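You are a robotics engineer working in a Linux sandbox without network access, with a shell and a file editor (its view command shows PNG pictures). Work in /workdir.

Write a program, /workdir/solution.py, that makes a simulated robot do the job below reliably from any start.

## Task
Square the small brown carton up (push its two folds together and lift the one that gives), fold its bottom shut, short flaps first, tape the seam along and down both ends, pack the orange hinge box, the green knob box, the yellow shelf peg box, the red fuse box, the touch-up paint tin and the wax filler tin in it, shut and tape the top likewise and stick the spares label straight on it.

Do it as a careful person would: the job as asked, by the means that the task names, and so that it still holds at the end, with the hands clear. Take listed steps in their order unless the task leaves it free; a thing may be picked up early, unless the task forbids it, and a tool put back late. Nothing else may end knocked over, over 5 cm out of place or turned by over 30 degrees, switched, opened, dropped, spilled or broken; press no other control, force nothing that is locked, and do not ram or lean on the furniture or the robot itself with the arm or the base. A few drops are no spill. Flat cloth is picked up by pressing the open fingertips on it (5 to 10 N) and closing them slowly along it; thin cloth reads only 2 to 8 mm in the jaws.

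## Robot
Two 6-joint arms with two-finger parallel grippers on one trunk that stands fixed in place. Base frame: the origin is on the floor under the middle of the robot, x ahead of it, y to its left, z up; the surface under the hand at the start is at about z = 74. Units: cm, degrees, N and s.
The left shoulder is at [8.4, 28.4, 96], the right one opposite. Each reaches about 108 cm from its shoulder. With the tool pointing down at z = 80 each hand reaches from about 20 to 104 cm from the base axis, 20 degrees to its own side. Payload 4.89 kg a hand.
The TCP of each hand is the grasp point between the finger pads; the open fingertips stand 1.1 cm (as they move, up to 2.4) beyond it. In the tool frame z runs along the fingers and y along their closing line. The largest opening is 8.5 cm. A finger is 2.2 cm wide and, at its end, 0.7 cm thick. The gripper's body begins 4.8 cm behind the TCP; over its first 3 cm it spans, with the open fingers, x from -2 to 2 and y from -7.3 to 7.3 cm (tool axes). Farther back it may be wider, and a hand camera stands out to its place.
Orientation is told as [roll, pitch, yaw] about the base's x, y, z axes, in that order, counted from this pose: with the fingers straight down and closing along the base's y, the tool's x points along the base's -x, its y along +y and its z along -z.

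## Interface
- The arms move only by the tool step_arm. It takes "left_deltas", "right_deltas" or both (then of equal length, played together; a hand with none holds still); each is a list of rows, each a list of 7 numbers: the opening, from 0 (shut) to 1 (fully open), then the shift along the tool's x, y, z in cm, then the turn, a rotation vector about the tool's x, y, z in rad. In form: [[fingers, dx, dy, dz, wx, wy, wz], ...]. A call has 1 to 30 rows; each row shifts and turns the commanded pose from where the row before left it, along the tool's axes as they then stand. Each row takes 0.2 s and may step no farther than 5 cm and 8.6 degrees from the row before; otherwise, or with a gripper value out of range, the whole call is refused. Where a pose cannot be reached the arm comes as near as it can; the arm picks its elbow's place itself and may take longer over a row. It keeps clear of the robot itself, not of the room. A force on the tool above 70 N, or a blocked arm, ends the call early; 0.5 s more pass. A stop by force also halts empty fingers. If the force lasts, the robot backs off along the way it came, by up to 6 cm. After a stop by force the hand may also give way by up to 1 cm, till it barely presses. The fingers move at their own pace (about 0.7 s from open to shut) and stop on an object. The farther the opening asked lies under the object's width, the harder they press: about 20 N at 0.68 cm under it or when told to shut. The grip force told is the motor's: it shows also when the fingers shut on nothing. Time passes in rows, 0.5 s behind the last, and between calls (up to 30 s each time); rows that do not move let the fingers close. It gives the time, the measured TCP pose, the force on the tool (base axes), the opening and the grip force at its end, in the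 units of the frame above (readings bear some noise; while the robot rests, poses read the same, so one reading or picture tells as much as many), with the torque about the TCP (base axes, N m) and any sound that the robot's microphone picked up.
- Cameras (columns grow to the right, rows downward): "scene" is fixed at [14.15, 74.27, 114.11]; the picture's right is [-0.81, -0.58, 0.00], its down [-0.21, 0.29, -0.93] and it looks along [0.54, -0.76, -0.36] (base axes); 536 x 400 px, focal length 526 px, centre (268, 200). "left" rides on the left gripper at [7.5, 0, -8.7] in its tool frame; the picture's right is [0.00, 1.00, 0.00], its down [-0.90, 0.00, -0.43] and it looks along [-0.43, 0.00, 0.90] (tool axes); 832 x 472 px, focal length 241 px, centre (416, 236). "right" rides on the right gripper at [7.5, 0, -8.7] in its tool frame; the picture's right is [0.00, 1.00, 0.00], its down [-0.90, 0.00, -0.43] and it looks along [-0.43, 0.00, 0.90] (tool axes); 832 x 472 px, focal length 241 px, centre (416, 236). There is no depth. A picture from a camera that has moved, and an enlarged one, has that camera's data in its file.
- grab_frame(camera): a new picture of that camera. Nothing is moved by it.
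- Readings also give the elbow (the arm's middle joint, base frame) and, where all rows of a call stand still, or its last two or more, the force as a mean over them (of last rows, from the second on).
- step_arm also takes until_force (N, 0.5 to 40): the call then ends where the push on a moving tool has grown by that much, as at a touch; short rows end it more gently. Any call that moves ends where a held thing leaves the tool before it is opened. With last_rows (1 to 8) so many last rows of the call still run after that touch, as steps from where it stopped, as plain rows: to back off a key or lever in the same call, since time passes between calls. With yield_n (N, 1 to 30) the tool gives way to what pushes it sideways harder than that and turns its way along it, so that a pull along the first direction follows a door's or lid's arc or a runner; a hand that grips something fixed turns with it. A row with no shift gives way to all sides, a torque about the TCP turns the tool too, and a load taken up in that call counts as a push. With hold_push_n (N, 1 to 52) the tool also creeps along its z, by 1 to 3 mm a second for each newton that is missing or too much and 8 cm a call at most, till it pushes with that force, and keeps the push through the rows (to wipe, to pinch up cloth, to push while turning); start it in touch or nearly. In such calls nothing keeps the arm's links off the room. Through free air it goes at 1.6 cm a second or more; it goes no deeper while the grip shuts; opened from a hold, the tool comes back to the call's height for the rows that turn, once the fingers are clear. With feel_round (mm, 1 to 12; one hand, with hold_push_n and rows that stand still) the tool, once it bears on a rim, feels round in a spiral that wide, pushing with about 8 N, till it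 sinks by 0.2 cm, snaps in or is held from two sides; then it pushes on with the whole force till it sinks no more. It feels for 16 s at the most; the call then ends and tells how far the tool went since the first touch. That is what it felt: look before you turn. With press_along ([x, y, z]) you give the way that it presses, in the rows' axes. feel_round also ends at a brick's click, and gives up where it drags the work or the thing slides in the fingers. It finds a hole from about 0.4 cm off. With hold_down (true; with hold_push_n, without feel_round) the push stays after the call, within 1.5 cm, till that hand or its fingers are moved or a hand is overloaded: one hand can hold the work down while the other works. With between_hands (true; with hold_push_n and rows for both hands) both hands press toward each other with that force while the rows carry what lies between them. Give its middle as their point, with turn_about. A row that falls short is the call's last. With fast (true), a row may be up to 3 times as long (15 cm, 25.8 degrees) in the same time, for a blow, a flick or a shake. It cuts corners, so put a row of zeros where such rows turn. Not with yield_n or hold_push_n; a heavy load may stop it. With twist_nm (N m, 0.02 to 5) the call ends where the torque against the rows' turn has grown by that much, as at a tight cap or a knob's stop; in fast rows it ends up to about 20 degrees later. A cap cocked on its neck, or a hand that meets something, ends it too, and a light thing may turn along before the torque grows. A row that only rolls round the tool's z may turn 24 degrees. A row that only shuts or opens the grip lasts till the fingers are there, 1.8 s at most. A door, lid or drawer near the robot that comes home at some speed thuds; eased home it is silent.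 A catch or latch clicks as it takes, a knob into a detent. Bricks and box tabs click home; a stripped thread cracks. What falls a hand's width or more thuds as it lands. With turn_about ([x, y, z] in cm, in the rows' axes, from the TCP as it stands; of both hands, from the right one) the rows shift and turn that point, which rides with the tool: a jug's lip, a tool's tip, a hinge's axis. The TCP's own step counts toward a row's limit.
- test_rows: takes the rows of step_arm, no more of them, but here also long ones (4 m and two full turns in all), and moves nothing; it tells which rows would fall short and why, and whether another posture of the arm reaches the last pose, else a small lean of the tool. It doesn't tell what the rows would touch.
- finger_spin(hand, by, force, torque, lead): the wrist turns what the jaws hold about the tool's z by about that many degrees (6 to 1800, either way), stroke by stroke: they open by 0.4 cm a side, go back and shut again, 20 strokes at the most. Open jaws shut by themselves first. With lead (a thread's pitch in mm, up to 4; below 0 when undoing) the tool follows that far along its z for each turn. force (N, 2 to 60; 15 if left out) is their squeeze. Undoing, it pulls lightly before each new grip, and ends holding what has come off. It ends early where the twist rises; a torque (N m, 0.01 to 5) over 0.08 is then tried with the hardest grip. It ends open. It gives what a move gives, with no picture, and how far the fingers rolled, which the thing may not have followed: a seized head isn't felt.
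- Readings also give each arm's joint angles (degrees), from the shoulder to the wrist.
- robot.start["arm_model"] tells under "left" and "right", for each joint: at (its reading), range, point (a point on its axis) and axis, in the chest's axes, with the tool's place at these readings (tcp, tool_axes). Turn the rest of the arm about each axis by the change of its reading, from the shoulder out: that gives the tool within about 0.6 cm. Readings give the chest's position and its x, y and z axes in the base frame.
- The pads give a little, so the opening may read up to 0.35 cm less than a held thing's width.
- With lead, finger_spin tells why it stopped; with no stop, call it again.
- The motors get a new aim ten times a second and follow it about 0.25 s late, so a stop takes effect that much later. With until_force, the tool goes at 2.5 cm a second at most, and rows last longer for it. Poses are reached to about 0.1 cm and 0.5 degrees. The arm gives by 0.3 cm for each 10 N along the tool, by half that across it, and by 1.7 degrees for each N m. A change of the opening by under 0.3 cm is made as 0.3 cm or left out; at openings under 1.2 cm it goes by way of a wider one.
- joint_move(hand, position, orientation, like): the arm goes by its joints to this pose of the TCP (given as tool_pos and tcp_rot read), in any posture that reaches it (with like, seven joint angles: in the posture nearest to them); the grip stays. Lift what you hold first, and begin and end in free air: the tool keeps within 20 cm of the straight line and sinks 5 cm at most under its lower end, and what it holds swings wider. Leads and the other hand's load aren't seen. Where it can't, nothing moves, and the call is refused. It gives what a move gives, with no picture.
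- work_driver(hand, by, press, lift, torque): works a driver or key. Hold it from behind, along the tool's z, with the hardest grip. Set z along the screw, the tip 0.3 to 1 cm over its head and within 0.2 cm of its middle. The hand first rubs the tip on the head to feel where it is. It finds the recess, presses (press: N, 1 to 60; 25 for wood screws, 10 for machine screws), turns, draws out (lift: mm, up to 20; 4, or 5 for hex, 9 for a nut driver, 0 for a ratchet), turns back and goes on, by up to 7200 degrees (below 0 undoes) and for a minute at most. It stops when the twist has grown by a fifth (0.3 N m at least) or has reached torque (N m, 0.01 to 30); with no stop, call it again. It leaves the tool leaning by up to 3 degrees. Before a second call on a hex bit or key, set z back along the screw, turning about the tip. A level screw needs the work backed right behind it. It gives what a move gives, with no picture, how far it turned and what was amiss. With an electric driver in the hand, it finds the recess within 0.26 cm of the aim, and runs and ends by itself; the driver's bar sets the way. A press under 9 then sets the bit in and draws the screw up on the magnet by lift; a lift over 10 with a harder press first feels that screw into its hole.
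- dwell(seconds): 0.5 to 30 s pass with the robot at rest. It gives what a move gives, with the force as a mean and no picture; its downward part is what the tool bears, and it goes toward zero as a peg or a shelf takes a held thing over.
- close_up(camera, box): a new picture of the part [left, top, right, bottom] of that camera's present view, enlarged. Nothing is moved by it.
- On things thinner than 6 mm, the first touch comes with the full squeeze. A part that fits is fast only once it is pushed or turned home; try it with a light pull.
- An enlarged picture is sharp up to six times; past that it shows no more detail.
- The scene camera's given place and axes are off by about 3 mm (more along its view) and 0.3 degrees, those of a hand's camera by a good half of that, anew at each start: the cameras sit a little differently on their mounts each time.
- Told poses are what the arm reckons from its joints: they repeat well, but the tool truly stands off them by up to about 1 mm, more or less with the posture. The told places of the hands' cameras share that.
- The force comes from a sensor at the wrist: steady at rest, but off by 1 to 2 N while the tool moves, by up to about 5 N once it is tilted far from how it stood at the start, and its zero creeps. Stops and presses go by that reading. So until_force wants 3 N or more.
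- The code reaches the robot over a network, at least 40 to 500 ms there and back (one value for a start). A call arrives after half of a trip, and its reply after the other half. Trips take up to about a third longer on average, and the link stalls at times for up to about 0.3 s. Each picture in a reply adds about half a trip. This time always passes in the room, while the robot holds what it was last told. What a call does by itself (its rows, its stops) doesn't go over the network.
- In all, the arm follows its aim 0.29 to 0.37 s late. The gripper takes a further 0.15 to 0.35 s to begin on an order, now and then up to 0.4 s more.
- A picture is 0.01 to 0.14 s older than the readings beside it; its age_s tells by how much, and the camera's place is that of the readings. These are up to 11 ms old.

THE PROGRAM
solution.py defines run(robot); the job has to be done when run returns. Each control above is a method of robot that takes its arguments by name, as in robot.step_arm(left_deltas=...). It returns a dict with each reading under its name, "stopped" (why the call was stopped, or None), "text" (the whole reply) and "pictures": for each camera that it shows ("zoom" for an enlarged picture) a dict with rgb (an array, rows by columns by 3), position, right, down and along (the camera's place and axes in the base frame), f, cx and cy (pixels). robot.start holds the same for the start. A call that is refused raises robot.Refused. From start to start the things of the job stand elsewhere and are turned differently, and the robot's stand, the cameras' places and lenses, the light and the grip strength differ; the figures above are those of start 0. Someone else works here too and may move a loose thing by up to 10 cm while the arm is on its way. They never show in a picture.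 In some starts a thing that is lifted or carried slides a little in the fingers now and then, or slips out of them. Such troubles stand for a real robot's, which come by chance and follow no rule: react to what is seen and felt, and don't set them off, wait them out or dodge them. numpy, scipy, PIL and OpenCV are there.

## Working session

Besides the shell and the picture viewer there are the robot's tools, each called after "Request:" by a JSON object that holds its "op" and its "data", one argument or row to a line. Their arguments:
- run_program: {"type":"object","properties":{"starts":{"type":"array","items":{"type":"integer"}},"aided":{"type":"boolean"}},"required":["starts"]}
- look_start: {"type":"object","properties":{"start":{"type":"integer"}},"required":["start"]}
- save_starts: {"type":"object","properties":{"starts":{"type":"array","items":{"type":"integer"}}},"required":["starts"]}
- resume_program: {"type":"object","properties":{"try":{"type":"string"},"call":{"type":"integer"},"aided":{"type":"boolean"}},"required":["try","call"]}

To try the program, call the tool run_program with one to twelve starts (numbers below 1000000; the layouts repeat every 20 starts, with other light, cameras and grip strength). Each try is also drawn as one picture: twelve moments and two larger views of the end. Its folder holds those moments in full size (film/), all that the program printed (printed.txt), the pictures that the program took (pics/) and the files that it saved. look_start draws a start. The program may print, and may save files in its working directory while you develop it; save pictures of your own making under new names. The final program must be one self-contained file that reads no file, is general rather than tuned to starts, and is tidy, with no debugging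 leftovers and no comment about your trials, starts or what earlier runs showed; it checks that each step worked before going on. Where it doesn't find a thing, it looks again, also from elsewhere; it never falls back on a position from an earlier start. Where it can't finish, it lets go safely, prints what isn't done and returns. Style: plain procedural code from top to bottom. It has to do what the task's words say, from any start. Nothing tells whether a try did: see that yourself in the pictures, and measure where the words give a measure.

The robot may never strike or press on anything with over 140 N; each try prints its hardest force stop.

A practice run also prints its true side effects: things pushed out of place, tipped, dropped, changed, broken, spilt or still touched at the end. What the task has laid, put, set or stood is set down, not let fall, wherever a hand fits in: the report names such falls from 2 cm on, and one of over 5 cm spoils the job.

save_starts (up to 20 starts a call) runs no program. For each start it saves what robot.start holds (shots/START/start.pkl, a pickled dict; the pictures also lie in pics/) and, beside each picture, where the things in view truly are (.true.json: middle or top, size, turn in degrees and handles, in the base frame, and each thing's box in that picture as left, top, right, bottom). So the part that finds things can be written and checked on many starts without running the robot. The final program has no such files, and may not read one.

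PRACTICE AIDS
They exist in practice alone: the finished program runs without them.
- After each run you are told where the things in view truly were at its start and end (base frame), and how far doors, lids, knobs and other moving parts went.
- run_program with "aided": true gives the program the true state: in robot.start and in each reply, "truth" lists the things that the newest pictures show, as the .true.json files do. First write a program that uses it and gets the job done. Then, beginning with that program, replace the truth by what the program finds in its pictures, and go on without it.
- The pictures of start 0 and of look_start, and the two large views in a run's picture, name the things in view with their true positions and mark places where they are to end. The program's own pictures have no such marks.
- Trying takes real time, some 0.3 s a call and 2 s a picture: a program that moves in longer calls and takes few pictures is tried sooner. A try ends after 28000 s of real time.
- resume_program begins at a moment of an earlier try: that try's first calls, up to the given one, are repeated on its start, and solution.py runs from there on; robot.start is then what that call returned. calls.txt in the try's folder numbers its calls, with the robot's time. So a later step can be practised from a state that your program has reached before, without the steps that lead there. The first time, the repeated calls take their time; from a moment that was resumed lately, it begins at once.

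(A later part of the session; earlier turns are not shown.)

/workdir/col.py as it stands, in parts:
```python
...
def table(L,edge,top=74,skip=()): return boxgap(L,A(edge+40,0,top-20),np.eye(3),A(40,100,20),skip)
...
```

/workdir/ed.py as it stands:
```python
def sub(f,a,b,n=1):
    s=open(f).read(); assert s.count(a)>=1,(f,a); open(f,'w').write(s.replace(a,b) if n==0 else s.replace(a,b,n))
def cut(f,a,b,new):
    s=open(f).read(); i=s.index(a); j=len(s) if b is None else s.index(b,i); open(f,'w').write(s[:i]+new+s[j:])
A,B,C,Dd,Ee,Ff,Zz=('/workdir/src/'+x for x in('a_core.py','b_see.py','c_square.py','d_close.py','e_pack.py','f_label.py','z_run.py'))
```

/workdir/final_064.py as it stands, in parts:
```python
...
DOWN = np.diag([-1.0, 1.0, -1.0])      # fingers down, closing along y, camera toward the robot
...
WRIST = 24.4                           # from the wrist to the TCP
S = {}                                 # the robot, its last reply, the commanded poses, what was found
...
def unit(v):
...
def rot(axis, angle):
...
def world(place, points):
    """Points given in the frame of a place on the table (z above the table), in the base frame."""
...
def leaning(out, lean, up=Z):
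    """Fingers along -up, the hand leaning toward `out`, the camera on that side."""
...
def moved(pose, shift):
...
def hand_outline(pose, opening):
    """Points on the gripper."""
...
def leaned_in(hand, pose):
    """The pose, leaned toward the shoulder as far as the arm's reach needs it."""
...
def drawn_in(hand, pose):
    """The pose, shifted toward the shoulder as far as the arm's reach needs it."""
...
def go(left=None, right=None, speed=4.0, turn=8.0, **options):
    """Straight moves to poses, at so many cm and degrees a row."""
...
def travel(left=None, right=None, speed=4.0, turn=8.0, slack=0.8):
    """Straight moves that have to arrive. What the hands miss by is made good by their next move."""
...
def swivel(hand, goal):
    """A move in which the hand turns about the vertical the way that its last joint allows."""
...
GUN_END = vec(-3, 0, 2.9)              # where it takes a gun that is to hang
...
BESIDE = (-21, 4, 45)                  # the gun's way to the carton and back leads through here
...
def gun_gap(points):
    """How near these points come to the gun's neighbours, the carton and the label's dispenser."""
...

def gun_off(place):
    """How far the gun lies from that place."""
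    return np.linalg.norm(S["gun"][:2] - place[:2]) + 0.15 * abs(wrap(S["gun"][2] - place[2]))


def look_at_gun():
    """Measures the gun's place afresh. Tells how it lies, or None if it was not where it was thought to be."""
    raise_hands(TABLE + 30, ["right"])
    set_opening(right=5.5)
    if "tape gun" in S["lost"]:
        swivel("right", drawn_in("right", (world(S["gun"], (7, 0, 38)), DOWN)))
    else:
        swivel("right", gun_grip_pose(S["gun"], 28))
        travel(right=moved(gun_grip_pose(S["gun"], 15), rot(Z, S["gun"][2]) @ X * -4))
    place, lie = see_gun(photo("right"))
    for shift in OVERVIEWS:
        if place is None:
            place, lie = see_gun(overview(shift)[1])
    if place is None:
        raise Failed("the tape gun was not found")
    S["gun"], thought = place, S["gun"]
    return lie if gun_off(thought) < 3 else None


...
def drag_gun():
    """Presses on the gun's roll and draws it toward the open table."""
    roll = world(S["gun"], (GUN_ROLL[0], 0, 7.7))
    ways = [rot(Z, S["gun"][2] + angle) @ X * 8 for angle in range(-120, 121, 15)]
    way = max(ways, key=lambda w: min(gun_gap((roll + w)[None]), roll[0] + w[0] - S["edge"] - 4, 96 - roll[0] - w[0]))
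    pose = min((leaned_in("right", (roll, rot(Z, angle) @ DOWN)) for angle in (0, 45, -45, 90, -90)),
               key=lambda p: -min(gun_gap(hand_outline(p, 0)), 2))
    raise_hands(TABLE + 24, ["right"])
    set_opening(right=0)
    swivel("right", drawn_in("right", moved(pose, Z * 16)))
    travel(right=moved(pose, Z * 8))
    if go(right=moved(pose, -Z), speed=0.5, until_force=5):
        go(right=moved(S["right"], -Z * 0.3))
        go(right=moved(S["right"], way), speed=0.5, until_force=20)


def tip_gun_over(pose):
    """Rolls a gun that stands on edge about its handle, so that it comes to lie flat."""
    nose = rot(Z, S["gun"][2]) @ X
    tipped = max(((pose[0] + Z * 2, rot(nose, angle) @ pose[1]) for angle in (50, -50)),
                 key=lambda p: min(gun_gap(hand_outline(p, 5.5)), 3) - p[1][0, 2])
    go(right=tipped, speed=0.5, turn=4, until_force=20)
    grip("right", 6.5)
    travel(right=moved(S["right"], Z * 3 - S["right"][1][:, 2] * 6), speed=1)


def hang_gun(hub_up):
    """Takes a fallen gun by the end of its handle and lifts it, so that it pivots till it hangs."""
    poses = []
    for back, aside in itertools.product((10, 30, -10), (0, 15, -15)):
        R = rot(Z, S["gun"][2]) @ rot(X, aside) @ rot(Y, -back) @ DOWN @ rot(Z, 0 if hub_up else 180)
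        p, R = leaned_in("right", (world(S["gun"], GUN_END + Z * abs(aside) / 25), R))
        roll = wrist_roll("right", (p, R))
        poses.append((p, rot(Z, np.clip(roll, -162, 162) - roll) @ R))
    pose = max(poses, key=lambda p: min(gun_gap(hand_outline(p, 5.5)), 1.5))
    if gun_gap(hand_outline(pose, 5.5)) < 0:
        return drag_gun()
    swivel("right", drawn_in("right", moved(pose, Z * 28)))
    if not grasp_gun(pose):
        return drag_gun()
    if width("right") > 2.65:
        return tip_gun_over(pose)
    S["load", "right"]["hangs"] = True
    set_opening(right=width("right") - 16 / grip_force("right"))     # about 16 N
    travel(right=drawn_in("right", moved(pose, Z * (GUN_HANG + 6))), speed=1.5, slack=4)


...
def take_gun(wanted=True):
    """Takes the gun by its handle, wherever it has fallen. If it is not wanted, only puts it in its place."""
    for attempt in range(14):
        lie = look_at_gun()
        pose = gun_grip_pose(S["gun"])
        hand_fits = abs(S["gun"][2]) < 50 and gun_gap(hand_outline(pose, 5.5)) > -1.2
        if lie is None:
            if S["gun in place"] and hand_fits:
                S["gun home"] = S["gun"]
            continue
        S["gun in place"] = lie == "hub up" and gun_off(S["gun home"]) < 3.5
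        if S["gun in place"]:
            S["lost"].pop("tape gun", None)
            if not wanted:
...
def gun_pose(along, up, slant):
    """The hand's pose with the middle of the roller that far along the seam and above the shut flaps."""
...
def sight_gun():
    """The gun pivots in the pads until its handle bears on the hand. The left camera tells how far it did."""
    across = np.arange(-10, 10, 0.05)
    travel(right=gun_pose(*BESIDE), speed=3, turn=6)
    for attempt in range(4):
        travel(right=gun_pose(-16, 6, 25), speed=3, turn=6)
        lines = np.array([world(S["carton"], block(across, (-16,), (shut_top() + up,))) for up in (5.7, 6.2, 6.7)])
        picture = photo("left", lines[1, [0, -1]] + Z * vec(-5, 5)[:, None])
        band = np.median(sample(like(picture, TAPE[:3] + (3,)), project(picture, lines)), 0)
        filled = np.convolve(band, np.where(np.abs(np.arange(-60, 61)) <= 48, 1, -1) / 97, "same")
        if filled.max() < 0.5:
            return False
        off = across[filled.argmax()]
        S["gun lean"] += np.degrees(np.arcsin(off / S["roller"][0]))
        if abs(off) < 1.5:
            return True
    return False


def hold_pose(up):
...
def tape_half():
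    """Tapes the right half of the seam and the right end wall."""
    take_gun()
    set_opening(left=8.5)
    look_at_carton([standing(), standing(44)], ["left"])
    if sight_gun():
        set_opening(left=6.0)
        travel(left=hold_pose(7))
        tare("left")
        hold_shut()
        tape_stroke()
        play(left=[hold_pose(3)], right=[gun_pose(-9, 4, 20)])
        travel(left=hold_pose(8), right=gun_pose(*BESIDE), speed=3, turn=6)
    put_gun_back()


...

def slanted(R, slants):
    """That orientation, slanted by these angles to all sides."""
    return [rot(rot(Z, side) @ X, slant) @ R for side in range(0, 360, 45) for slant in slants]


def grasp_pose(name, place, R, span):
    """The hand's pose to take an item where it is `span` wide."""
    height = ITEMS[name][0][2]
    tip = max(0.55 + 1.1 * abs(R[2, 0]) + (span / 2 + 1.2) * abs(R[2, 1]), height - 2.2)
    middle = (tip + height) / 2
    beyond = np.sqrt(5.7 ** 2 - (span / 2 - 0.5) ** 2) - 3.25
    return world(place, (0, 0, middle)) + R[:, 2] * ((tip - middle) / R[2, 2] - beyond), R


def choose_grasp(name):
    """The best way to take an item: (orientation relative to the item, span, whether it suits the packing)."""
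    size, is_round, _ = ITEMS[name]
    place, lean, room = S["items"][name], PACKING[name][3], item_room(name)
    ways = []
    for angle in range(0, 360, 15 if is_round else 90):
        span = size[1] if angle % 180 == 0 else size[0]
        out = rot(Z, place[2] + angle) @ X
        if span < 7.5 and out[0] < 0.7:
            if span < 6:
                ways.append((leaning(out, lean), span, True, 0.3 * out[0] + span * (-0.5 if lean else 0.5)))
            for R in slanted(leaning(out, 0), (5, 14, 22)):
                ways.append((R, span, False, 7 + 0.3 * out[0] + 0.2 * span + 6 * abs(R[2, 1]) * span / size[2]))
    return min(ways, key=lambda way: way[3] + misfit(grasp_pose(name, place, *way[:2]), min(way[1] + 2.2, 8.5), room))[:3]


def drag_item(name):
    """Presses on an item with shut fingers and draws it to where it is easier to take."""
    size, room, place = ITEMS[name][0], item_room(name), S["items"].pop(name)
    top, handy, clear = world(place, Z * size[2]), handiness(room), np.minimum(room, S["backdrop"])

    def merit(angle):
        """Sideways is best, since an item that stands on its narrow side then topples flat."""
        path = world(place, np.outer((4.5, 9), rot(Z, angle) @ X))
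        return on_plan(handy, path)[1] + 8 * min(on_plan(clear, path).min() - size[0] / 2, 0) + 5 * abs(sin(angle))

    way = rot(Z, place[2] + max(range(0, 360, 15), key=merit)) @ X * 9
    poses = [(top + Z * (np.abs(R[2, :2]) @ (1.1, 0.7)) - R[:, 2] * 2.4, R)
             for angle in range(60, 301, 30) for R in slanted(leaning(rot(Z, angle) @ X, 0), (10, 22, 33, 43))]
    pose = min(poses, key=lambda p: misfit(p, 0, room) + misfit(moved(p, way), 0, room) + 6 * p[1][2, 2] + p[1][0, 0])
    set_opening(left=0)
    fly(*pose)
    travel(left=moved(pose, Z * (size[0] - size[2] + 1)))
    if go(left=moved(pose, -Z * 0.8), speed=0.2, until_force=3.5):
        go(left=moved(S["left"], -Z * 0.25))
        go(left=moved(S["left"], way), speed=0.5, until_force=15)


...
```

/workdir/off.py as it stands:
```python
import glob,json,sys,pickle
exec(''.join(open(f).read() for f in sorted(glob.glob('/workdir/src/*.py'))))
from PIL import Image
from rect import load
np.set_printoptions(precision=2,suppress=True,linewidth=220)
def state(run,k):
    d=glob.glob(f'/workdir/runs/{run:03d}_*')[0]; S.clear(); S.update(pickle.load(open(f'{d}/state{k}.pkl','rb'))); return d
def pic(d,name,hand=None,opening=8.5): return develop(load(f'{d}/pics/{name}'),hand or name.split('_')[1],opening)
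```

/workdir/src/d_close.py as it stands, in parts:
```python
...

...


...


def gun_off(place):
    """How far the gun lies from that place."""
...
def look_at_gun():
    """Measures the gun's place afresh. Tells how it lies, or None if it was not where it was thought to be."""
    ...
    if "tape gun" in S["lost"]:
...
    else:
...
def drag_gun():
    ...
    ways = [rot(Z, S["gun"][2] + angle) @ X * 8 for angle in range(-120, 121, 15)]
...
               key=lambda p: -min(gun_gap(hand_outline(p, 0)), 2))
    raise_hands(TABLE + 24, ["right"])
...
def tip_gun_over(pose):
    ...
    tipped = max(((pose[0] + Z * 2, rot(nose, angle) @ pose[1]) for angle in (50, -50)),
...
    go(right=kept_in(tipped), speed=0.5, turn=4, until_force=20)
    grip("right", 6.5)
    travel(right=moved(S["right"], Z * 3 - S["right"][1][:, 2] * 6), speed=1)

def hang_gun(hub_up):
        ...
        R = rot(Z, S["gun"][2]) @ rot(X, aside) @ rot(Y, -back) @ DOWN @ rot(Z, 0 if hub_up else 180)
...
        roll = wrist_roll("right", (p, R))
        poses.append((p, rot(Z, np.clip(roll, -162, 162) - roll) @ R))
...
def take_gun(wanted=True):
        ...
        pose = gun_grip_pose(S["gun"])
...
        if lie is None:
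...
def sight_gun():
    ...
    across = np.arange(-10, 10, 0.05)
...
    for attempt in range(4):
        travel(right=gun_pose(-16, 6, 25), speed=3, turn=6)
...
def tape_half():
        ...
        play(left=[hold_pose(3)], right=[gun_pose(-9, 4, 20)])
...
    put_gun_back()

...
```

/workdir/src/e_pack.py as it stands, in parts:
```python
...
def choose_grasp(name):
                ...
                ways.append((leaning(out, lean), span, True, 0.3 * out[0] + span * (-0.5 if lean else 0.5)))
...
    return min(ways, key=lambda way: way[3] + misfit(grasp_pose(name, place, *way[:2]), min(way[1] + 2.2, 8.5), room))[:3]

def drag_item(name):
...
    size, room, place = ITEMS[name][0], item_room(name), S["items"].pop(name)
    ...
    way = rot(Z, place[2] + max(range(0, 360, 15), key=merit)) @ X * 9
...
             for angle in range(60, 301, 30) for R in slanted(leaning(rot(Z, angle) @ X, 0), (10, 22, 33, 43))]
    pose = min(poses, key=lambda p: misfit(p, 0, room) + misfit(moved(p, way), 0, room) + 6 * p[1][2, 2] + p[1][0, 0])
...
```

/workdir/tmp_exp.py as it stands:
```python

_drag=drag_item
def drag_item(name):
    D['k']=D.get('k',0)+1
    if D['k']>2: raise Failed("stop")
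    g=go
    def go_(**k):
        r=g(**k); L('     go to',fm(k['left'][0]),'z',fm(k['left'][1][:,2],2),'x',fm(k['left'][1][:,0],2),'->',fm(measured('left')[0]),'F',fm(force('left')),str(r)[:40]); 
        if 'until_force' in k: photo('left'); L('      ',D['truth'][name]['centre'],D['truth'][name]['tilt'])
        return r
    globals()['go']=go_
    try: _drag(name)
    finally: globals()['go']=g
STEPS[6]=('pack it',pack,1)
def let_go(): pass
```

```bash
cd /workdir
diff <(cat src_064/*.py) <(cat src/*.py); cat > p1.py <<'EOF'
from ed import *
# waypoints in free air need not be met closely
sub(Dd,'''    travel(right=gun_pose(*BESIDE), speed=3, turn=6)
''','''    travel(right=gun_pose(*BESIDE), speed=3, turn=6, slack=3)
''')
sub(Dd,'''        travel(left=hold_pose(8), right=gun_pose(*BESIDE), speed=3, turn=6)
''','''        travel(left=hold_pose(8), right=gun_pose(*BESIDE), speed=3, turn=6, slack=3)
''')
# keep the right forearm over the table
sub(Dd,'''def gun_off(place):''','''def overhang(pose):
    """How far the right arm would stand out beyond the table's end, where there may be a wall."""
    return max(S["right end"] + 13 - (pose[0] - WRIST * pose[1][:, 2])[1], 0)


def kept_in(pose):
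    """The right hand's pose, leaned so that it is in reach and that the arm stays over the table."""
    return leaned_in("right", (pose[0], rot(X, -np.degrees(overhang(pose) / WRIST)) @ pose[1]))


def gun_off(place):''')
sub(Dd,'''swivel("right", drawn_in("right", (world(S["gun"], (7, 0, 38)), DOWN)))''',
'''above = world(S["gun"], (7, 0, 38)), DOWN
        swivel("right", drawn_in("right", moved(above, Y * overhang(above))))''')
sub(Dd,'''    way = max(ways, key=lambda w: min(gun_gap((roll + w)[None]), roll[0] + w[0] - S["edge"] - 4, 96 - roll[0] - w[0]))
    pose = min((leaned_in("right", (roll, rot(Z, angle) @ DOWN)) for angle in (0, 45, -45, 90, -90)),
''','''    way = max(ways, key=lambda w: min(gun_gap((roll + w)[None]), roll[0] + w[0] - S["edge"] - 4, 96 - roll[0] - w[0],
                                      roll[1] + w[1] - S["right end"] - 13))
    pose = min((kept_in((roll, rot(Z, angle) @ DOWN)) for angle in (0, 45, -45, 90, -90)),
''')
sub(Dd,'''key=lambda p: min(gun_gap(hand_outline(p, 5.5)), 3) - p[1][0, 2])
    go(right=tipped,''','''key=lambda p: min(gun_gap(hand_outline(p, 5.5)), 3) - p[1][0, 2] - overhang(p))
    go(right=kept_in(tipped),''')
sub(Dd,'''        p, R = leaned_in("right", (world(S["gun"], GUN_END + Z * abs(aside) / 25), R))
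''','''        p, R = kept_in((world(S["gun"], GUN_END + Z * abs(aside) / 25), R))
''')
sub(Dd,'''hand_fits = abs(S["gun"][2]) < 50 and gun_gap(hand_outline(pose, 5.5)) > -1.2''',
'''hand_fits = abs(S["gun"][2]) < 50 and gun_gap(hand_outline(pose, 5.5)) > -1.2 and overhang(pose) < 2''')
# far items
cut(Ee,'def slanted(R, slants):','def grasp_pose(','''def slanted(R, slants):
    """That orientation, slanted by these angles to all sides."""
    return [R @ rot(rot(Z, side) @ X, slant) for side in range(0, 360, 45) for slant in slants]


''')
sub(Ee,'''            for R in slanted(leaning(out, 0), (5, 14, 22)):
                ways.append((R, span, False, 7 + 0.3 * out[0] + 0.2 * span + 6 * abs(R[2, 1]) * span / size[2]))
''','''            ways += [(R, span, False, 12 + 5 * R[2, 2] + 0.3 * out[0] + 0.2 * span + 6 * abs(R[2, 1]) * span / size[2])
                     for R in slanted(leaning(out, 0), (5, 14, 22, 31, 39)) if abs(R[2, 1]) < 0.38]
''')
sub(Ee,'''    poses = [(top + Z * (np.abs(R[2, :2]) @ (1.1, 0.7)) - R[:, 2] * 2.4, R)
''','''    poses = [(top - unit(way) * 0.6 - R @ np.r_[np.clip(-8 * R[2, :2], -1, 1) * (1.1, 0.7), 2.4], R)
''')
sub(Ee,'''    """Presses on an item with shut fingers and draws it to where it is easier to take."""''',
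'''    """Presses on an item with the lowest edge of the shut fingers and draws it to where it is easier to take."""''')
EOF
python3 p1.py && python3 mk.py final && awk 'length>125{print FILENAME": "FNR": "length}' src/*.py; sed -n 1,30p <(grep -n "PLAN_X, PLAN_Y =" src/b_see.py)
```

```text
615a616
>     S["right end"] = PLAN_Y[np.argmax(bare[np.abs(PLAN_X - S["edge"] - 12) < 10].mean(0) > 0.5)]
94:PLAN_X, PLAN_Y = np.arange(35, 118, GRID), np.arange(-72, 78, GRID)
```

```bash
cd /workdir && python3 mk.py 6 6F360 64_95 @360
```

```text
resume runs/064_start95 call 360
```

Request:
{"op": "resume_program", "data": {
  "try": "064_start95",
  "call": 360,
  "aided": true
}}

```text
start 95: the program ran to its end; ended at 991 s after 110 calls; force stops 0; side effects: none; picture: runs/067_start95/film.png
truly, at the start (base frame, cm): small brown carton middle [79.6, 13.4, 74.2], turned -105.0 degrees; orange hinge box middle [77.4, 58.9, 75.8], turned 129.0 degrees; small brown carton inside top [75.3, 14.5, 81.6], turned -105.0 degrees; green knob box middle [85.3, 44.8, 75.8], turned 113.0 degrees; yellow shelf peg box middle [91.5, 34.7, 75.3], turned 86.0 degrees; red fuse box middle [99.2, 44.5, 75.4], turned 85.0 degrees; touch-up paint tin middle [93.6, 55.7, 76.0], turned 7.0 degrees; wax filler tin middle [77.2, 35.8, 75.2], turned -39.0 degrees; spares label middle [76.8, -34.4, 81.5], turned -76.0 degrees; small brown carton back bottom flap middle [67.3, 1.7, 75.1], turned to 0.0 degrees (shut 90.0, open 0.0); small brown carton right bottom flap middle [66.8, -1.5, 74.4], turned to -0.0 degrees (shut 90.0, open 0.0); small brown carton left bottom flap middle [72.4, 18.7, 74.8], turned to 0.0 degrees (shut 90.0, open 0.0); small brown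 carton front bottom flap middle [71.1, 15.7, 74.2], turned to 0.0 degrees (shut 90.0, open 0.0); small brown carton back wall middle [75.7, -0.6, 75.1], turned to 178.0 degrees (shut 90.0, open 0.0); small brown carton left wall middle [80.4, 16.5, 74.8], turned to 2.0 degrees (shut 90.0, open 0.0); small brown carton back top flap middle [84.1, -2.9, 75.1], turned to 0.0 degrees (shut 90.0, open 0.0)
truly, at the end (base frame, cm): small brown carton middle [66.8, 3.4, 79.2], turned 90.0 degrees; orange hinge box middle [70.7, 3.0, 76.5], turned 92.0 degrees; small brown carton inside top [74.2, 3.4, 74.8], turned 90.0 degrees; green knob box middle [77.4, 3.6, 76.4], turned 92.0 degrees; yellow shelf peg box middle [76.1, -4.3, 76.0], turned 0.0 degrees; red fuse box middle [77.9, 3.4, 79.5], turned -87.0 degrees; touch-up paint tin middle [70.9, 3.4, 80.3], turned -80.0 degrees; wax filler tin middle [74.4, 11.1, 75.9], turned 51.0 degrees; spares label middle [76.8, -34.4, 81.5], turned -76.0 degrees; small brown carton left top flap middle [74.3, -7.2, 87.6], turned to 0.0 degrees (shut 90.0, open 0.0); small brown carton right top flap middle [74.1, 14.1, 87.6], turned to -0.0 degrees (shut 90.0, open 0.0); small brown carton front top flap middle [66.9, 3.4, 88.0], turned to 1.1 degrees (shut 90.0, open 0.0); small brown carton left wall middle [74.3, -7.2, 79.2], turned to 89.9 degrees (shut 90.0, open 0.0); small brown carton right wall middle [74.2, 14.1, 79.2], turned to 89.9 degrees (shut 90.0, open 0.0); label dispenser middle [78.2, -34.0, 77.7], turned -76.0 degrees; small brown carton back top flap middle [81.7, 3.5, 88.0], turned to 0.1 degrees (shut 90.0, open 0.0)
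truly, parts that move: small brown carton back bottom flap turns from 90 (shut) to 0 (open) degrees: 0 at the start, 0 to 90.3 on the way, 90.2 at the end; small brown carton right bottom flap turns from 90 (shut) to 0 (open) degrees: -0 at the start, -0 to 89.9 on the way, 89.9 at the end; small brown carton left bottom flap turns from 90 (shut) to 0 (open) degrees: 0 at the start, 0 to 89.9 on the way, 89.9 at the end; small brown carton front bottom flap turns from 90 (shut) to 0 (open) degrees: 0 at the start, 0 to 90.3 on the way, 90.2 at the end; small brown carton back wall turns from 90 (shut) to 0 (open) degrees: 178 at the start, 90.1 to 178 on the way, 90.1 at the end; small brown carton left wall turns from 90 (shut) to 0 (open) degrees: 2 at the start, 2 to 89.9 on the way, 89.9 at the end; small brown carton back top flap turns from 90 (shut) to 0 (open) degrees: 0 at the start, 0 to 0.1 on the way, 0.1 at the end; small brown carton left top flap turns from 90 (shut) to 0 (open) degrees: 0 at the start, 0 to 0 on the way, 0 at the end
Trouble at the step 'pack it': the red fuse box slipped out of the fingers.
Trouble at the step 'pack it': the red fuse box slipped out of the fingers.
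The carton is packed, taped and labelled.
```

```bash
cd /workdir && cut -c1-200 runs/067_start95/log.txt; python3 mkstate.py 64_99 238 "S['middle']=OPEN_MIDDLE; S['lost']={'tape gun':np.zeros(3)}; S['gun in place']=False"
```

```text
== 6 pack it (call 360, clock 768, real 0) 
  #364 see_carton 74.43,3.52,1.02 true c 66.8,3.4,79.2 y90.0 t90 ltf=0 ftf=1 btf=0 rtf=-0 rw=90 lw=90 bw=90
  #366 see_carton 74.41,3.03,0.70 true c 66.8,3.4,79.2 y90.0 t90 ltf=0 ftf=1 btf=0 rtf=-0 rw=90 rbf=90 bw=90
  #368 see_item red t0 err -0.06,0.07,-0.20
  #368 see_item tou t0 err -0.13,0.02,0.00
  #371 see_item red t0 err -0.28,0.11,-0.14
  #376 take_item red span 5.0 w 4.92 o 4.38 F 21 suits False
   #379 SLIP 77.4,35.0,82.9 w 4.37 F 0
   #379 heard: thud
FAILED #379 Failed('the red fuse box slipped out of the fingers')
== 6 pack it (call 385, clock 816, real 28) 
  #388 see_carton 74.41,3.55,1.17 true c 66.8,3.4,79.2 y90.0 t90 ltf=0 ftf=1 btf=0 rtf=-0 rw=90 lw=90 bw=90
  #390 see_carton 74.39,3.08,1.18 true c 66.8,3.4,79.2 y90.0 t90 ltf=0 ftf=1 btf=0 rtf=-0 rw=90 rbf=90 bw=90
  #392 see_item red t0 err -0.10,0.02,-0.55
  #392 see_item tou t0 err -0.21,-0.03,0.00
  #395 see_item red t0 err 0.02,-0.17,-0.80
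  #399 take_item red span 3.0 w 2.95 o 2.70 F 10 suits True
  #401 see_carton 74.41,3.09,0.65 true c 66.8,3.4,79.2 y90.0 t90 ltf=0 ftf=1 btf=0 rtf=-0 rw=90 rbf=90 bw=90 bbf=90 fbf=90
   #403 SLIP 76.8,19.2,98.0 w 2.69 F 0
   #403 heard: thud
FAILED #403 Failed('the red fuse box slipped out of the fingers')
== 6 pack it (call 409, clock 860, real 55) 
  #412 see_carton 74.43,3.53,1.12 true c 66.8,3.4,79.2 y90.0 t90 ltf=0 ftf=1 btf=0 rtf=-0 rw=90 lw=90 bw=90
  #414 see_carton 74.41,3.01,0.63 true c 66.8,3.4,79.2 y90.0 t90 ltf=0 ftf=1 btf=0 rtf=-0 rw=90 rbf=90 bw=90
  #416 see_item red t0 err -0.18,-0.03,2.06
  #416 see_item tou t0 err -0.35,-0.06,0.00
  #419 see_item red t0 err 0.13,0.30,-0.11
  #424 take_item red span 5.0 w 4.92 o 4.38 F 22 suits False
  #429 lower -0.05 F 0.2,0.2,1.1
  #434 see_item red t0 err -0.19,-0.03,-0.21
  #438 take_item red span 3.0 w 2.95 o 2.70 F 9 suits True
  #440 see_carton 74.36,3.06,0.94 true c 66.8,3.4,79.2 y90.0 t90 ltf=0 ftf=1 btf=0 rtf=-0 rw=90 rbf=90 bw=90 bbf=90 fbf=90
  #444 lower -0.09 F 0.2,1.1,1.0
  #447 put_in 
  #450 see_item tou t0 err -0.10,0.05,0.00
  #454 take_item tou span 4.6 w 4.56 o 4.30 F 21 suits True
  #456 see_carton 74.43,3.09,0.65 true c 66.8,3.4,79.2 y90.0 t90 ltf=0 ftf=1 btf=0 lw=90
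  #460 lower 0.00 F 0.6,-0.5,0.3
  #463 put_in ora -3.8,-0.5,2.5 y92 t0 | gre 3.0,-0.1,2.4 y92 t3 | yel 1.5,-7.9,2.0 y0 t0 | red 3.4,-0.3,5.5 y-87 t3 | tou -3.5,-0.1,6.3 y-80 t0 | wax 0.1,7.5,1.9 y51 t0
== end (call 470, clock 991, real 138) 
call 202 [70.25  3.25  0.  ] -62.25
```

```bash
cd /workdir && python3 mk.py 4 4F202 64_99 @202
```

```text
resume runs/064_start99 call 202
```

Request:
{"op": "resume_program", "data": {
  "try": "064_start99",
  "call": 202,
  "aided": true
}}

```text
start 99: the program ran to its end; ended at 593 s after 119 calls; force stops 0; side effects: none; picture: runs/068_start99/film.png
truly, at the start (base frame, cm): small brown carton middle [69.7, 14.7, 74.2], turned -72.0 degrees; orange hinge box middle [59.9, 45.1, 75.8], turned -50.0 degrees; small brown carton inside top [65.4, 13.3, 81.6], turned -72.0 degrees; green knob box middle [79.2, 44.8, 75.8], turned 121.0 degrees; yellow shelf peg box middle [80.9, 32.7, 75.3], turned -172.0 degrees; red fuse box middle [70.7, 36.8, 75.4], turned 51.0 degrees; touch-up paint tin middle [85.0, 21.8, 76.0], turned -149.0 degrees; wax filler tin middle [62.0, 35.4, 75.2], turned -24.0 degrees; spares label middle [82.4, -34.4, 81.5], turned -111.0 degrees; small brown carton back bottom flap middle [65.8, -1.8, 75.1], turned to 0.0 degrees (shut 90.0, open 0.0); blue tape gun middle [72.9, -17.3, 76.9], turned 13.0 degrees; small brown carton back wall middle [74.1, 0.9, 75.1], turned to 178.0 degrees (shut 90.0, open 0.0); small brown carton front bottom flap middle [61.3, 12.0, 74.2], turned to 0.0 degrees (shut 90.0, open 0.0); small brown carton left bottom flap middle [60.7, 15.2, 74.8], turned to 0.0 degrees (shut 90.0, open 0.0); small brown carton back top flap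 middle [82.4, 3.6, 75.1], turned to 0.0 degrees (shut 90.0, open 0.0); small brown carton left wall middle [68.7, 17.8, 74.8], turned to 2.0 degrees (shut 90.0, open 0.0)
truly, at the end (base frame, cm): small brown carton middle [77.8, 3.6, 86.4], turned 91.0 degrees; orange hinge box middle [59.9, 45.1, 75.8], turned -50.0 degrees; small brown carton inside top [70.4, 3.5, 90.9], turned 91.0 degrees; green knob box middle [79.2, 44.8, 75.8], turned 121.0 degrees; yellow shelf peg box middle [80.9, 32.7, 75.3], turned -172.0 degrees; red fuse box middle [70.7, 36.8, 75.4], turned 51.0 degrees; touch-up paint tin middle [85.0, 21.8, 76.0], turned -149.0 degrees; wax filler tin middle [62.0, 35.4, 75.2], turned -24.0 degrees; spares label middle [82.3, -34.7, 81.5], turned -109.0 degrees; small brown carton left bottom flap middle [70.4, -3.6, 91.1], turned to 90.0 degrees (shut 90.0, open 0.0); small brown carton right bottom flap middle [70.4, 10.4, 91.1], turned to 90.0 degrees (shut 90.0, open 0.0); small brown carton left wall middle [70.5, -7.2, 86.4], turned to 90.6 degrees (shut 90.0, open 0.0); small brown carton right wall middle [70.3, 14.1, 86.4], turned to 90.6 degrees (shut 90.0, open 0.0); small brown carton back bottom flap middle [66.7, 3.3, 91.4], turned to 90.3 degrees (shut 90.0, open 0.0); small brown carton front bottom flap middle [74.1, 3.6, 91.4], turned to 90.3 degrees (shut 90.0, open 0.0); small brown carton back wall middle [63.0, 3.3, 86.4], turned to 89.4 degrees (shut 90.0, open 0.0)
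truly, parts that move: small brown carton back bottom flap turns from 90 (shut) to 0 (open) degrees: 0 at the start, 0 to 90.3 on the way, 90.3 at the end; small brown carton back wall turns from 90 (shut) to 0 (open) degrees: 178 at the start, 45 to 178 on the way, 89.4 at the end; small brown carton front bottom flap turns from 90 (shut) to 0 (open) degrees: 0 at the start, 0 to 90.3 on the way, 90.3 at the end; small brown carton left bottom flap turns from 90 (shut) to 0 (open) degrees: 0 at the start, 0 to 162.9 on the way, 90 at the end; small brown carton back top flap turns from 90 (shut) to 0 (open) degrees: 0 at the start, 0 to 1.1 on the way, 0.4 at the end; small brown carton left wall turns from 90 (shut) to 0 (open) degrees: 2 at the start, 2 to 135 on the way, 90.6 at the end; small brown carton left top flap turns from 90 (shut) to 0 (open) degrees: 0 at the start, 0 to 0.1 on the way, 0.1 at the end; small brown carton front top flap turns from 90 (shut) to 0 (open) degrees: 0 at the start, 0 to 2.4 on the way, 2 at the end
Trouble at the step 'tape the bottom': a hand did not get to its place (out of reach).
The carton is packed, taped and labelled.
```

```bash
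cd /workdir && cut -c1-200 runs/068_start99/log.txt
```

```text
== 4 tape the bottom (call 202, clock 370, real 318) 
  #205 see_carton 70.38,3.34,0.26 true c 77.8,3.5,86.4 y90.0 t90 lbf=90 fbf=90 bbf=90 lw=91 bw=89 rbf=90 rw=91
  #205 tape_shows False
  #207 see_gun None None true None None None
  #210 see_gun None None true None None None
  #213 see_gun 72.5,-46.3,95.5 fallen over true [[72.5, -46.0, 77.2]] 100.0 90
  #215 see_gun 72.2,-45.5,97.0 fallen over true [[72.5, -46.0, 77.2]] 100.0 90
   #222 right off 2.68 F -0.2,1.7,-1.3
   #223 right off 2.56 F 0.0,2.0,-1.7
   #224 right off 2.39 F 0.5,1.8,-1.8
FAILED #224 Failed('a hand did not get to its place (out of reach)')
   #226 right off 1.18 F 1.0,0.4,-0.7
== 4 tape the bottom (call 230, clock 415, real 351) {'left': (64, 'j3', 203), 'right': (-1, 'j3', 222)}
  #233 see_carton 70.37,3.32,0.23 true c 77.8,3.5,86.4 y90.0 t90 lbf=90 fbf=90 bbf=90 lw=91 bw=89 rbf=90 rw=91
  #233 tape_shows False
  #235 see_gun 72.7,-45.8,74.7 hub up true [[72.5, -45.6, 76.9]] 75.0 0
  #237 see_gun 72.7,-45.8,74.8 hub up true [[72.5, -45.6, 76.9]] 75.0 0
  #242 hang_gun w 2.2 F 21
  #246 lay_gun_down w 2.2 F 21
  #250 see_gun 66.5,-20.9,12.7 hub up true [[66.4, -20.8, 76.9]] 13.0 0
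  #255 take_gun w 2.19 F 39
  #257 see_carton 70.37,3.16,0.38 true c 77.8,3.5,86.4 y90.0 t90 lbf=90 fbf=90 bbf=90 lw=91 ltf=0 rbf=90
  #262 sight_gun True lean 34.2 {'tilt': 90}
  #265 hold_shut -0.3,2.1,15.3 z -1.04
  #271 hold_shut -0.3,2.3,16.7 z -0.98
  #277 hold_shut -1.1,4.6,16.4 z -0.96
  #301 tape_stroke roller -0.51,-0.17,0.00
  #312 see_gun 64.5,-21.1,12.6 hub up true [[64.3, -21.1, 76.9]] 13.0 0
  #312 take_gun w 5.56 F 0
  #313 tidy_gun w 5.6 F 0
  #317 see_carton 70.47,3.47,0.61 true c 77.8,3.6,86.4 y91.0 t90 lbf=90 fbf=90 bbf=90 lw=91 bw=89 rbf=90 rw=91
  #317 tape_shows True
  #317 tape_shows True
== end (call 321, clock 593, real 516) 
```

```bash
cd /workdir && cat > p1.py <<'EOF'
from ed import *
sub(Dd,'''    travel(right=moved(S["right"], Z * 3 - S["right"][1][:, 2] * 6), speed=1)''','''    travel(right=moved(S["right"], Z * 3 - S["right"][1][:, 2] * 6), speed=1, slack=4)''')
EOF
python3 p1.py && python3 mk.py final
```

```text
(no output)
```

Request:
{"op": "run_program", "data": {
  "starts": [103,104,105,106,107,108,109,110,111,112,113,114]
}}

```text
start 103: the program ran to its end; ended at 1325 s after 671 calls; force stops 0; side effects: none; picture: runs/069_start103/film.png
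truly, at the start (base frame, cm): small brown carton middle [71.9, 0.1, 74.2], turned -90.0 degrees; orange hinge box middle [73.1, 18.4, 75.8], turned 17.0 degrees; small brown carton inside top [67.5, 0.1, 81.6], turned -90.0 degrees; green knob box middle [68.4, 28.8, 75.8], turned -98.0 degrees; yellow shelf peg box middle [85.2, 32.7, 75.3], turned -114.0 degrees; red fuse box middle [63.9, 18.2, 75.4], turned -167.0 degrees; touch-up paint tin middle [84.5, 16.4, 76.0], turned -20.0 degrees; wax filler tin middle [97.4, 32.5, 75.2], turned 23.0 degrees; spares label middle [89.5, -52.2, 81.5], turned -51.0 degrees; small brown carton back bottom flap middle [63.3, -14.5, 75.1], turned to 0.0 degrees (shut 90.0, open 0.0); small brown carton right bottom flap middle [63.7, -17.7, 74.4], turned to -0.0 degrees (shut 90.0, open 0.0); small brown carton front bottom flap middle [63.2, 0.0, 74.2], turned to 0.0 degrees (shut 90.0, open 0.0); small brown carton back wall middle [72.0, -14.4, 75.1], turned to 178.0 degrees (shut 90.0, open 0.0); small brown carton left bottom flap middle [63.6, 3.3, 74.8], turned to 0.0 degrees (shut 90.0, open 0.0); small brown carton left wall middle [71.9, 3.3, 74.8], turned to 2.0 degrees (shut 90.0, open 0.0); small brown carton back top flap middle [80.8, -14.4, 75.1], turned to 0.0 degrees (shut 90.0, open 0.0)
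truly, at the end (base frame, cm): small brown carton middle [81.1, 0.3, 79.2], turned -89.0 degrees; spares label middle [70.1, -0.2, 84.5], turned 1.0 degrees; small brown carton right top flap middle [73.9, -6.6, 83.9], turned to 89.9 degrees (shut 90.0, open 0.0); small brown carton right wall middle [73.8, -10.3, 79.2], turned to 91.6 degrees (shut 90.0, open 0.0); small brown carton back top flap middle [69.9, 0.6, 84.3], turned to 90.3 degrees (shut 90.0, open 0.0); small brown carton left top flap middle [73.5, 7.4, 83.9], turned to 89.9 degrees (shut 90.0, open 0.0); small brown carton front top flap middle [77.4, 0.2, 84.3], turned to 90.2 degrees (shut 90.0, open 0.0); small brown carton left wall middle [73.5, 11.1, 79.2], turned to 91.6 degrees (shut 90.0, open 0.0); small brown carton back wall middle [66.3, 0.5, 79.2], turned to 88.4 degrees (shut 90.0, open 0.0); blue tape gun middle [76.5, -36.0, 76.9], turned -2.0 degrees
truly, parts that move: small brown carton back bottom flap turns from 90 (shut) to 0 (open) degrees: 0 at the start, 0 to 90.3 on the way, 90 at the end; small brown carton right bottom flap turns from 90 (shut) to 0 (open) degrees: -0 at the start, -0 to 161.7 on the way, 89.7 at the end; small brown carton front bottom flap turns from 90 (shut) to 0 (open) degrees: 0 at the start, 0 to 90.3 on the way, 90 at the end; small brown carton back wall turns from 90 (shut) to 0 (open) degrees: 178 at the start, 45 to 178 on the way, 88.4 at the end; small brown carton left bottom flap turns from 90 (shut) to 0 (open) degrees: 0 at the start, 0 to 160.8 on the way, 89.7 at the end; small brown carton left wall turns from 90 (shut) to 0 (open) degrees: 2 at the start, 2 to 135 on the way, 91.6 at the end; small brown carton back top flap turns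 from 90 (shut) to 0 (open) degrees: 0 at the start, -0.8 to 90.3 on the way, 90.3 at the end; small brown carton left top flap turns from 90 (shut) to 0 (open) degrees: 0 at the start, 0 to 153 on the way, 89.9 at the end
The carton is packed, taped and labelled.

start 104: the program ran to its end; ended at 1087 s after 530 calls; force stops 0; side effects: spares wax was dropped, not set down; wax filler tin was let fall 5 cm into its place; picture: runs/069_start104/film.png
truly, at the start (base frame, cm): small brown carton middle [63.0, 13.5, 74.2], turned -88.0 degrees; orange hinge box middle [63.0, 45.0, 75.8], turned 64.0 degrees; small brown carton inside top [58.5, 13.3, 81.6], turned -88.0 degrees; green knob box middle [73.2, 47.7, 75.8], turned -26.0 degrees; yellow shelf peg box middle [61.6, 30.5, 75.3], turned -155.0 degrees; red fuse box middle [89.6, 20.6, 75.4], turned 51.0 degrees; touch-up paint tin middle [90.5, 36.1, 76.0], turned 128.0 degrees; wax filler tin middle [87.8, 44.3, 75.2], turned -165.0 degrees; spares label middle [74.2, -39.5, 81.5], turned -90.0 degrees; small brown carton right bottom flap middle [55.3, -4.6, 74.4], turned to -0.0 degrees (shut 90.0, open 0.0); small brown carton back bottom flap middle [54.8, -1.3, 75.1], turned to 0.0 degrees (shut 90.0, open 0.0); small brown carton back wall middle [63.5, -1.0, 75.1], turned to 178.0 degrees (shut 90.0, open 0.0); small brown carton back top flap middle [72.3, -0.7, 75.1], turned to 0.0 degrees (shut 90.0, open 0.0); blue tape gun middle [71.3, -25.1, 76.9], turned 2.0 degrees; small brown carton left bottom flap middle [54.5, 16.4, 74.8], turned to 0.0 degrees (shut 90.0, open 0.0); small brown carton front bottom flap middle [54.2, 13.1, 74.2], turned to 0.0 degrees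 (shut 90.0, open 0.0)
truly, at the end (base frame, cm): small brown carton middle [62.6, 3.3, 79.2], turned 90.0 degrees; orange hinge box middle [63.0, 45.0, 75.8], turned 64.0 degrees; small brown carton inside top [70.1, 3.4, 74.8], turned 90.0 degrees; green knob box middle [73.2, 47.7, 75.8], turned -26.0 degrees; yellow shelf peg box middle [61.6, 30.5, 75.3], turned -155.0 degrees; red fuse box middle [89.6, 20.6, 75.4], turned 51.0 degrees; touch-up paint tin middle [90.6, 35.4, 76.0], turned 130.0 degrees; wax filler tin middle [89.2, 41.0, 75.2], turned 147.0 degrees; spares label middle [74.2, -39.5, 81.5], turned -90.0 degrees; small brown carton left top flap middle [70.2, -7.5, 87.6], turned to 0.0 degrees (shut 90.0, open 0.0); small brown carton right top flap middle [70.0, 13.8, 87.6], turned to -0.0 degrees (shut 90.0, open 0.0); small brown carton front top flap middle [62.7, 3.3, 88.0], turned to 0.7 degrees (shut 90.0, open 0.0); blue tape gun middle [71.2, -25.2, 76.9], turned 2.0 degrees; small brown carton left wall middle [70.2, -7.5, 79.2], turned to 91.7 degrees (shut 90.0, open 0.0); small brown carton right wall middle [70.0, 13.8, 79.2], turned to 91.7 degrees (shut 90.0, open 0.0); small brown carton back top flap middle [77.5, 3.0, 88.0], turned to 0.8 degrees (shut 90.0, open 0.0)
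truly, parts that move: small brown carton right bottom flap turns from 90 (shut) to 0 (open) degrees: -0 at the start, -0 to 170.4 on the way, 93.3 at the end; small brown carton back bottom flap turns from 90 (shut) to 0 (open) degrees: 0 at the start, 0 to 90.4 on the way, 90.3 at the end; small brown carton back wall turns from 90 (shut) to 0 (open) degrees: 178 at the start, 45 to 178 on the way, 88.3 at the end; small brown carton back top flap turns from 90 (shut) to 0 (open) degrees: 0 at the start, 0 to 1.1 on the way, 0.8 at the end; small brown carton left bottom flap turns from 90 (shut) to 0 (open) degrees: 0 at the start, 0 to 157.2 on the way, 90 at the end; small brown carton front bottom flap turns from 90 (shut) to 0 (open) degrees: 0 at the start, 0 to 90.4 on the way, 90.4 at the end; small brown carton left wall turns from 90 (shut) to 0 (open) degrees: 2 at the start, 2 to 135 on the way, 91.7 at the end; small brown carton left top flap turns from 90 (shut) to 0 (open) degrees: 0 at the start, 0 to 0 on the way, 0 at the end
Trouble at the step 'pack it': the wax filler tin slipped out of the fingers.
Trouble at the step 'pack it': the wax filler tin could not be picked up.
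Trouble at the step 'pack it': the wax filler tin could not be picked up.
Trouble at the step 'pack it': the wax filler tin could not be picked up.
Trouble at the step 'pack it': the wax filler tin could not be picked up.
Trouble at the step 'pack it': the wax filler tin could not be picked up.
Trouble at the step 'pack it': the wax filler tin could not be picked up.
Trouble at the step 'pack it': the wax filler tin could not be picked up.
Trouble at the step 'pack it': the wax filler tin could not be picked up.
Trouble at the step 'pack it': the wax filler tin could not be picked up.
Not done: pack it; fold the top shut; tape the top; stick the label on.

start 105: the program ran to its end; ended at 1450 s after 728 calls; force stops 0; side effects: none; picture: runs/069_start105/film.png
truly, at the start (base frame, cm): small brown carton middle [72.7, 13.1, 74.2], turned -71.0 degrees; orange hinge box middle [103.3, 40.7, 75.8], turned 70.0 degrees; small brown carton inside top [68.5, 11.7, 81.6], turned -71.0 degrees; green knob box middle [87.3, 49.6, 75.8], turned -103.0 degrees; yellow shelf peg box middle [101.4, 28.6, 75.3], turned -38.0 degrees; red fuse box middle [87.7, 39.5, 75.4], turned 60.0 degrees; touch-up paint tin middle [88.1, 21.2, 76.0], turned 104.0 degrees; wax filler tin middle [66.6, 44.7, 75.2], turned 143.0 degrees; spares label middle [73.1, -43.2, 81.5], turned -95.0 degrees; small brown carton back bottom flap middle [69.1, -3.4, 75.1], turned to 0.0 degrees (shut 90.0, open 0.0); small brown carton right bottom flap middle [70.5, -6.4, 74.4], turned to -0.0 degrees (shut 90.0, open 0.0); small brown carton back wall middle [77.4, -0.7, 75.1], turned to 178.0 degrees (shut 90.0, open 0.0); small brown carton front bottom flap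 middle [64.4, 10.3, 74.2], turned to 0.0 degrees (shut 90.0, open 0.0); small brown carton left bottom flap middle [63.8, 13.5, 74.8], turned to 0.0 degrees (shut 90.0, open 0.0); blue tape gun middle [83.4, -22.5, 76.9], turned 13.0 degrees; small brown carton left wall middle [71.7, 16.2, 74.8], turned to 2.0 degrees (shut 90.0, open 0.0)
truly, at the end (base frame, cm): small brown carton middle [81.4, 3.0, 79.2], turned -90.0 degrees; spares label middle [70.5, 2.8, 84.5], turned 0.0 degrees; small brown carton right top flap middle [73.9, -4.0, 83.9], turned to 89.9 degrees (shut 90.0, open 0.0); small brown carton left top flap middle [73.9, 10.0, 83.9], turned to 89.9 degrees (shut 90.0, open 0.0); small brown carton right wall middle [73.9, -7.7, 79.2], turned to 90.0 degrees (shut 90.0, open 0.0); small brown carton back top flap middle [70.2, 3.0, 84.3], turned to 90.3 degrees (shut 90.0, open 0.0); small brown carton left wall middle [74.0, 13.7, 79.2], turned to 90.0 degrees (shut 90.0, open 0.0); small brown carton front top flap middle [77.7, 3.0, 84.3], turned to 90.2 degrees (shut 90.0, open 0.0); small brown carton back wall middle [66.5, 3.0, 79.2], turned to 90.0 degrees (shut 90.0, open 0.0); label dispenser middle [74.6, -43.3, 77.7], turned -95.0 degrees; blue tape gun middle [83.1, -22.7, 76.9], turned 13.0 degrees
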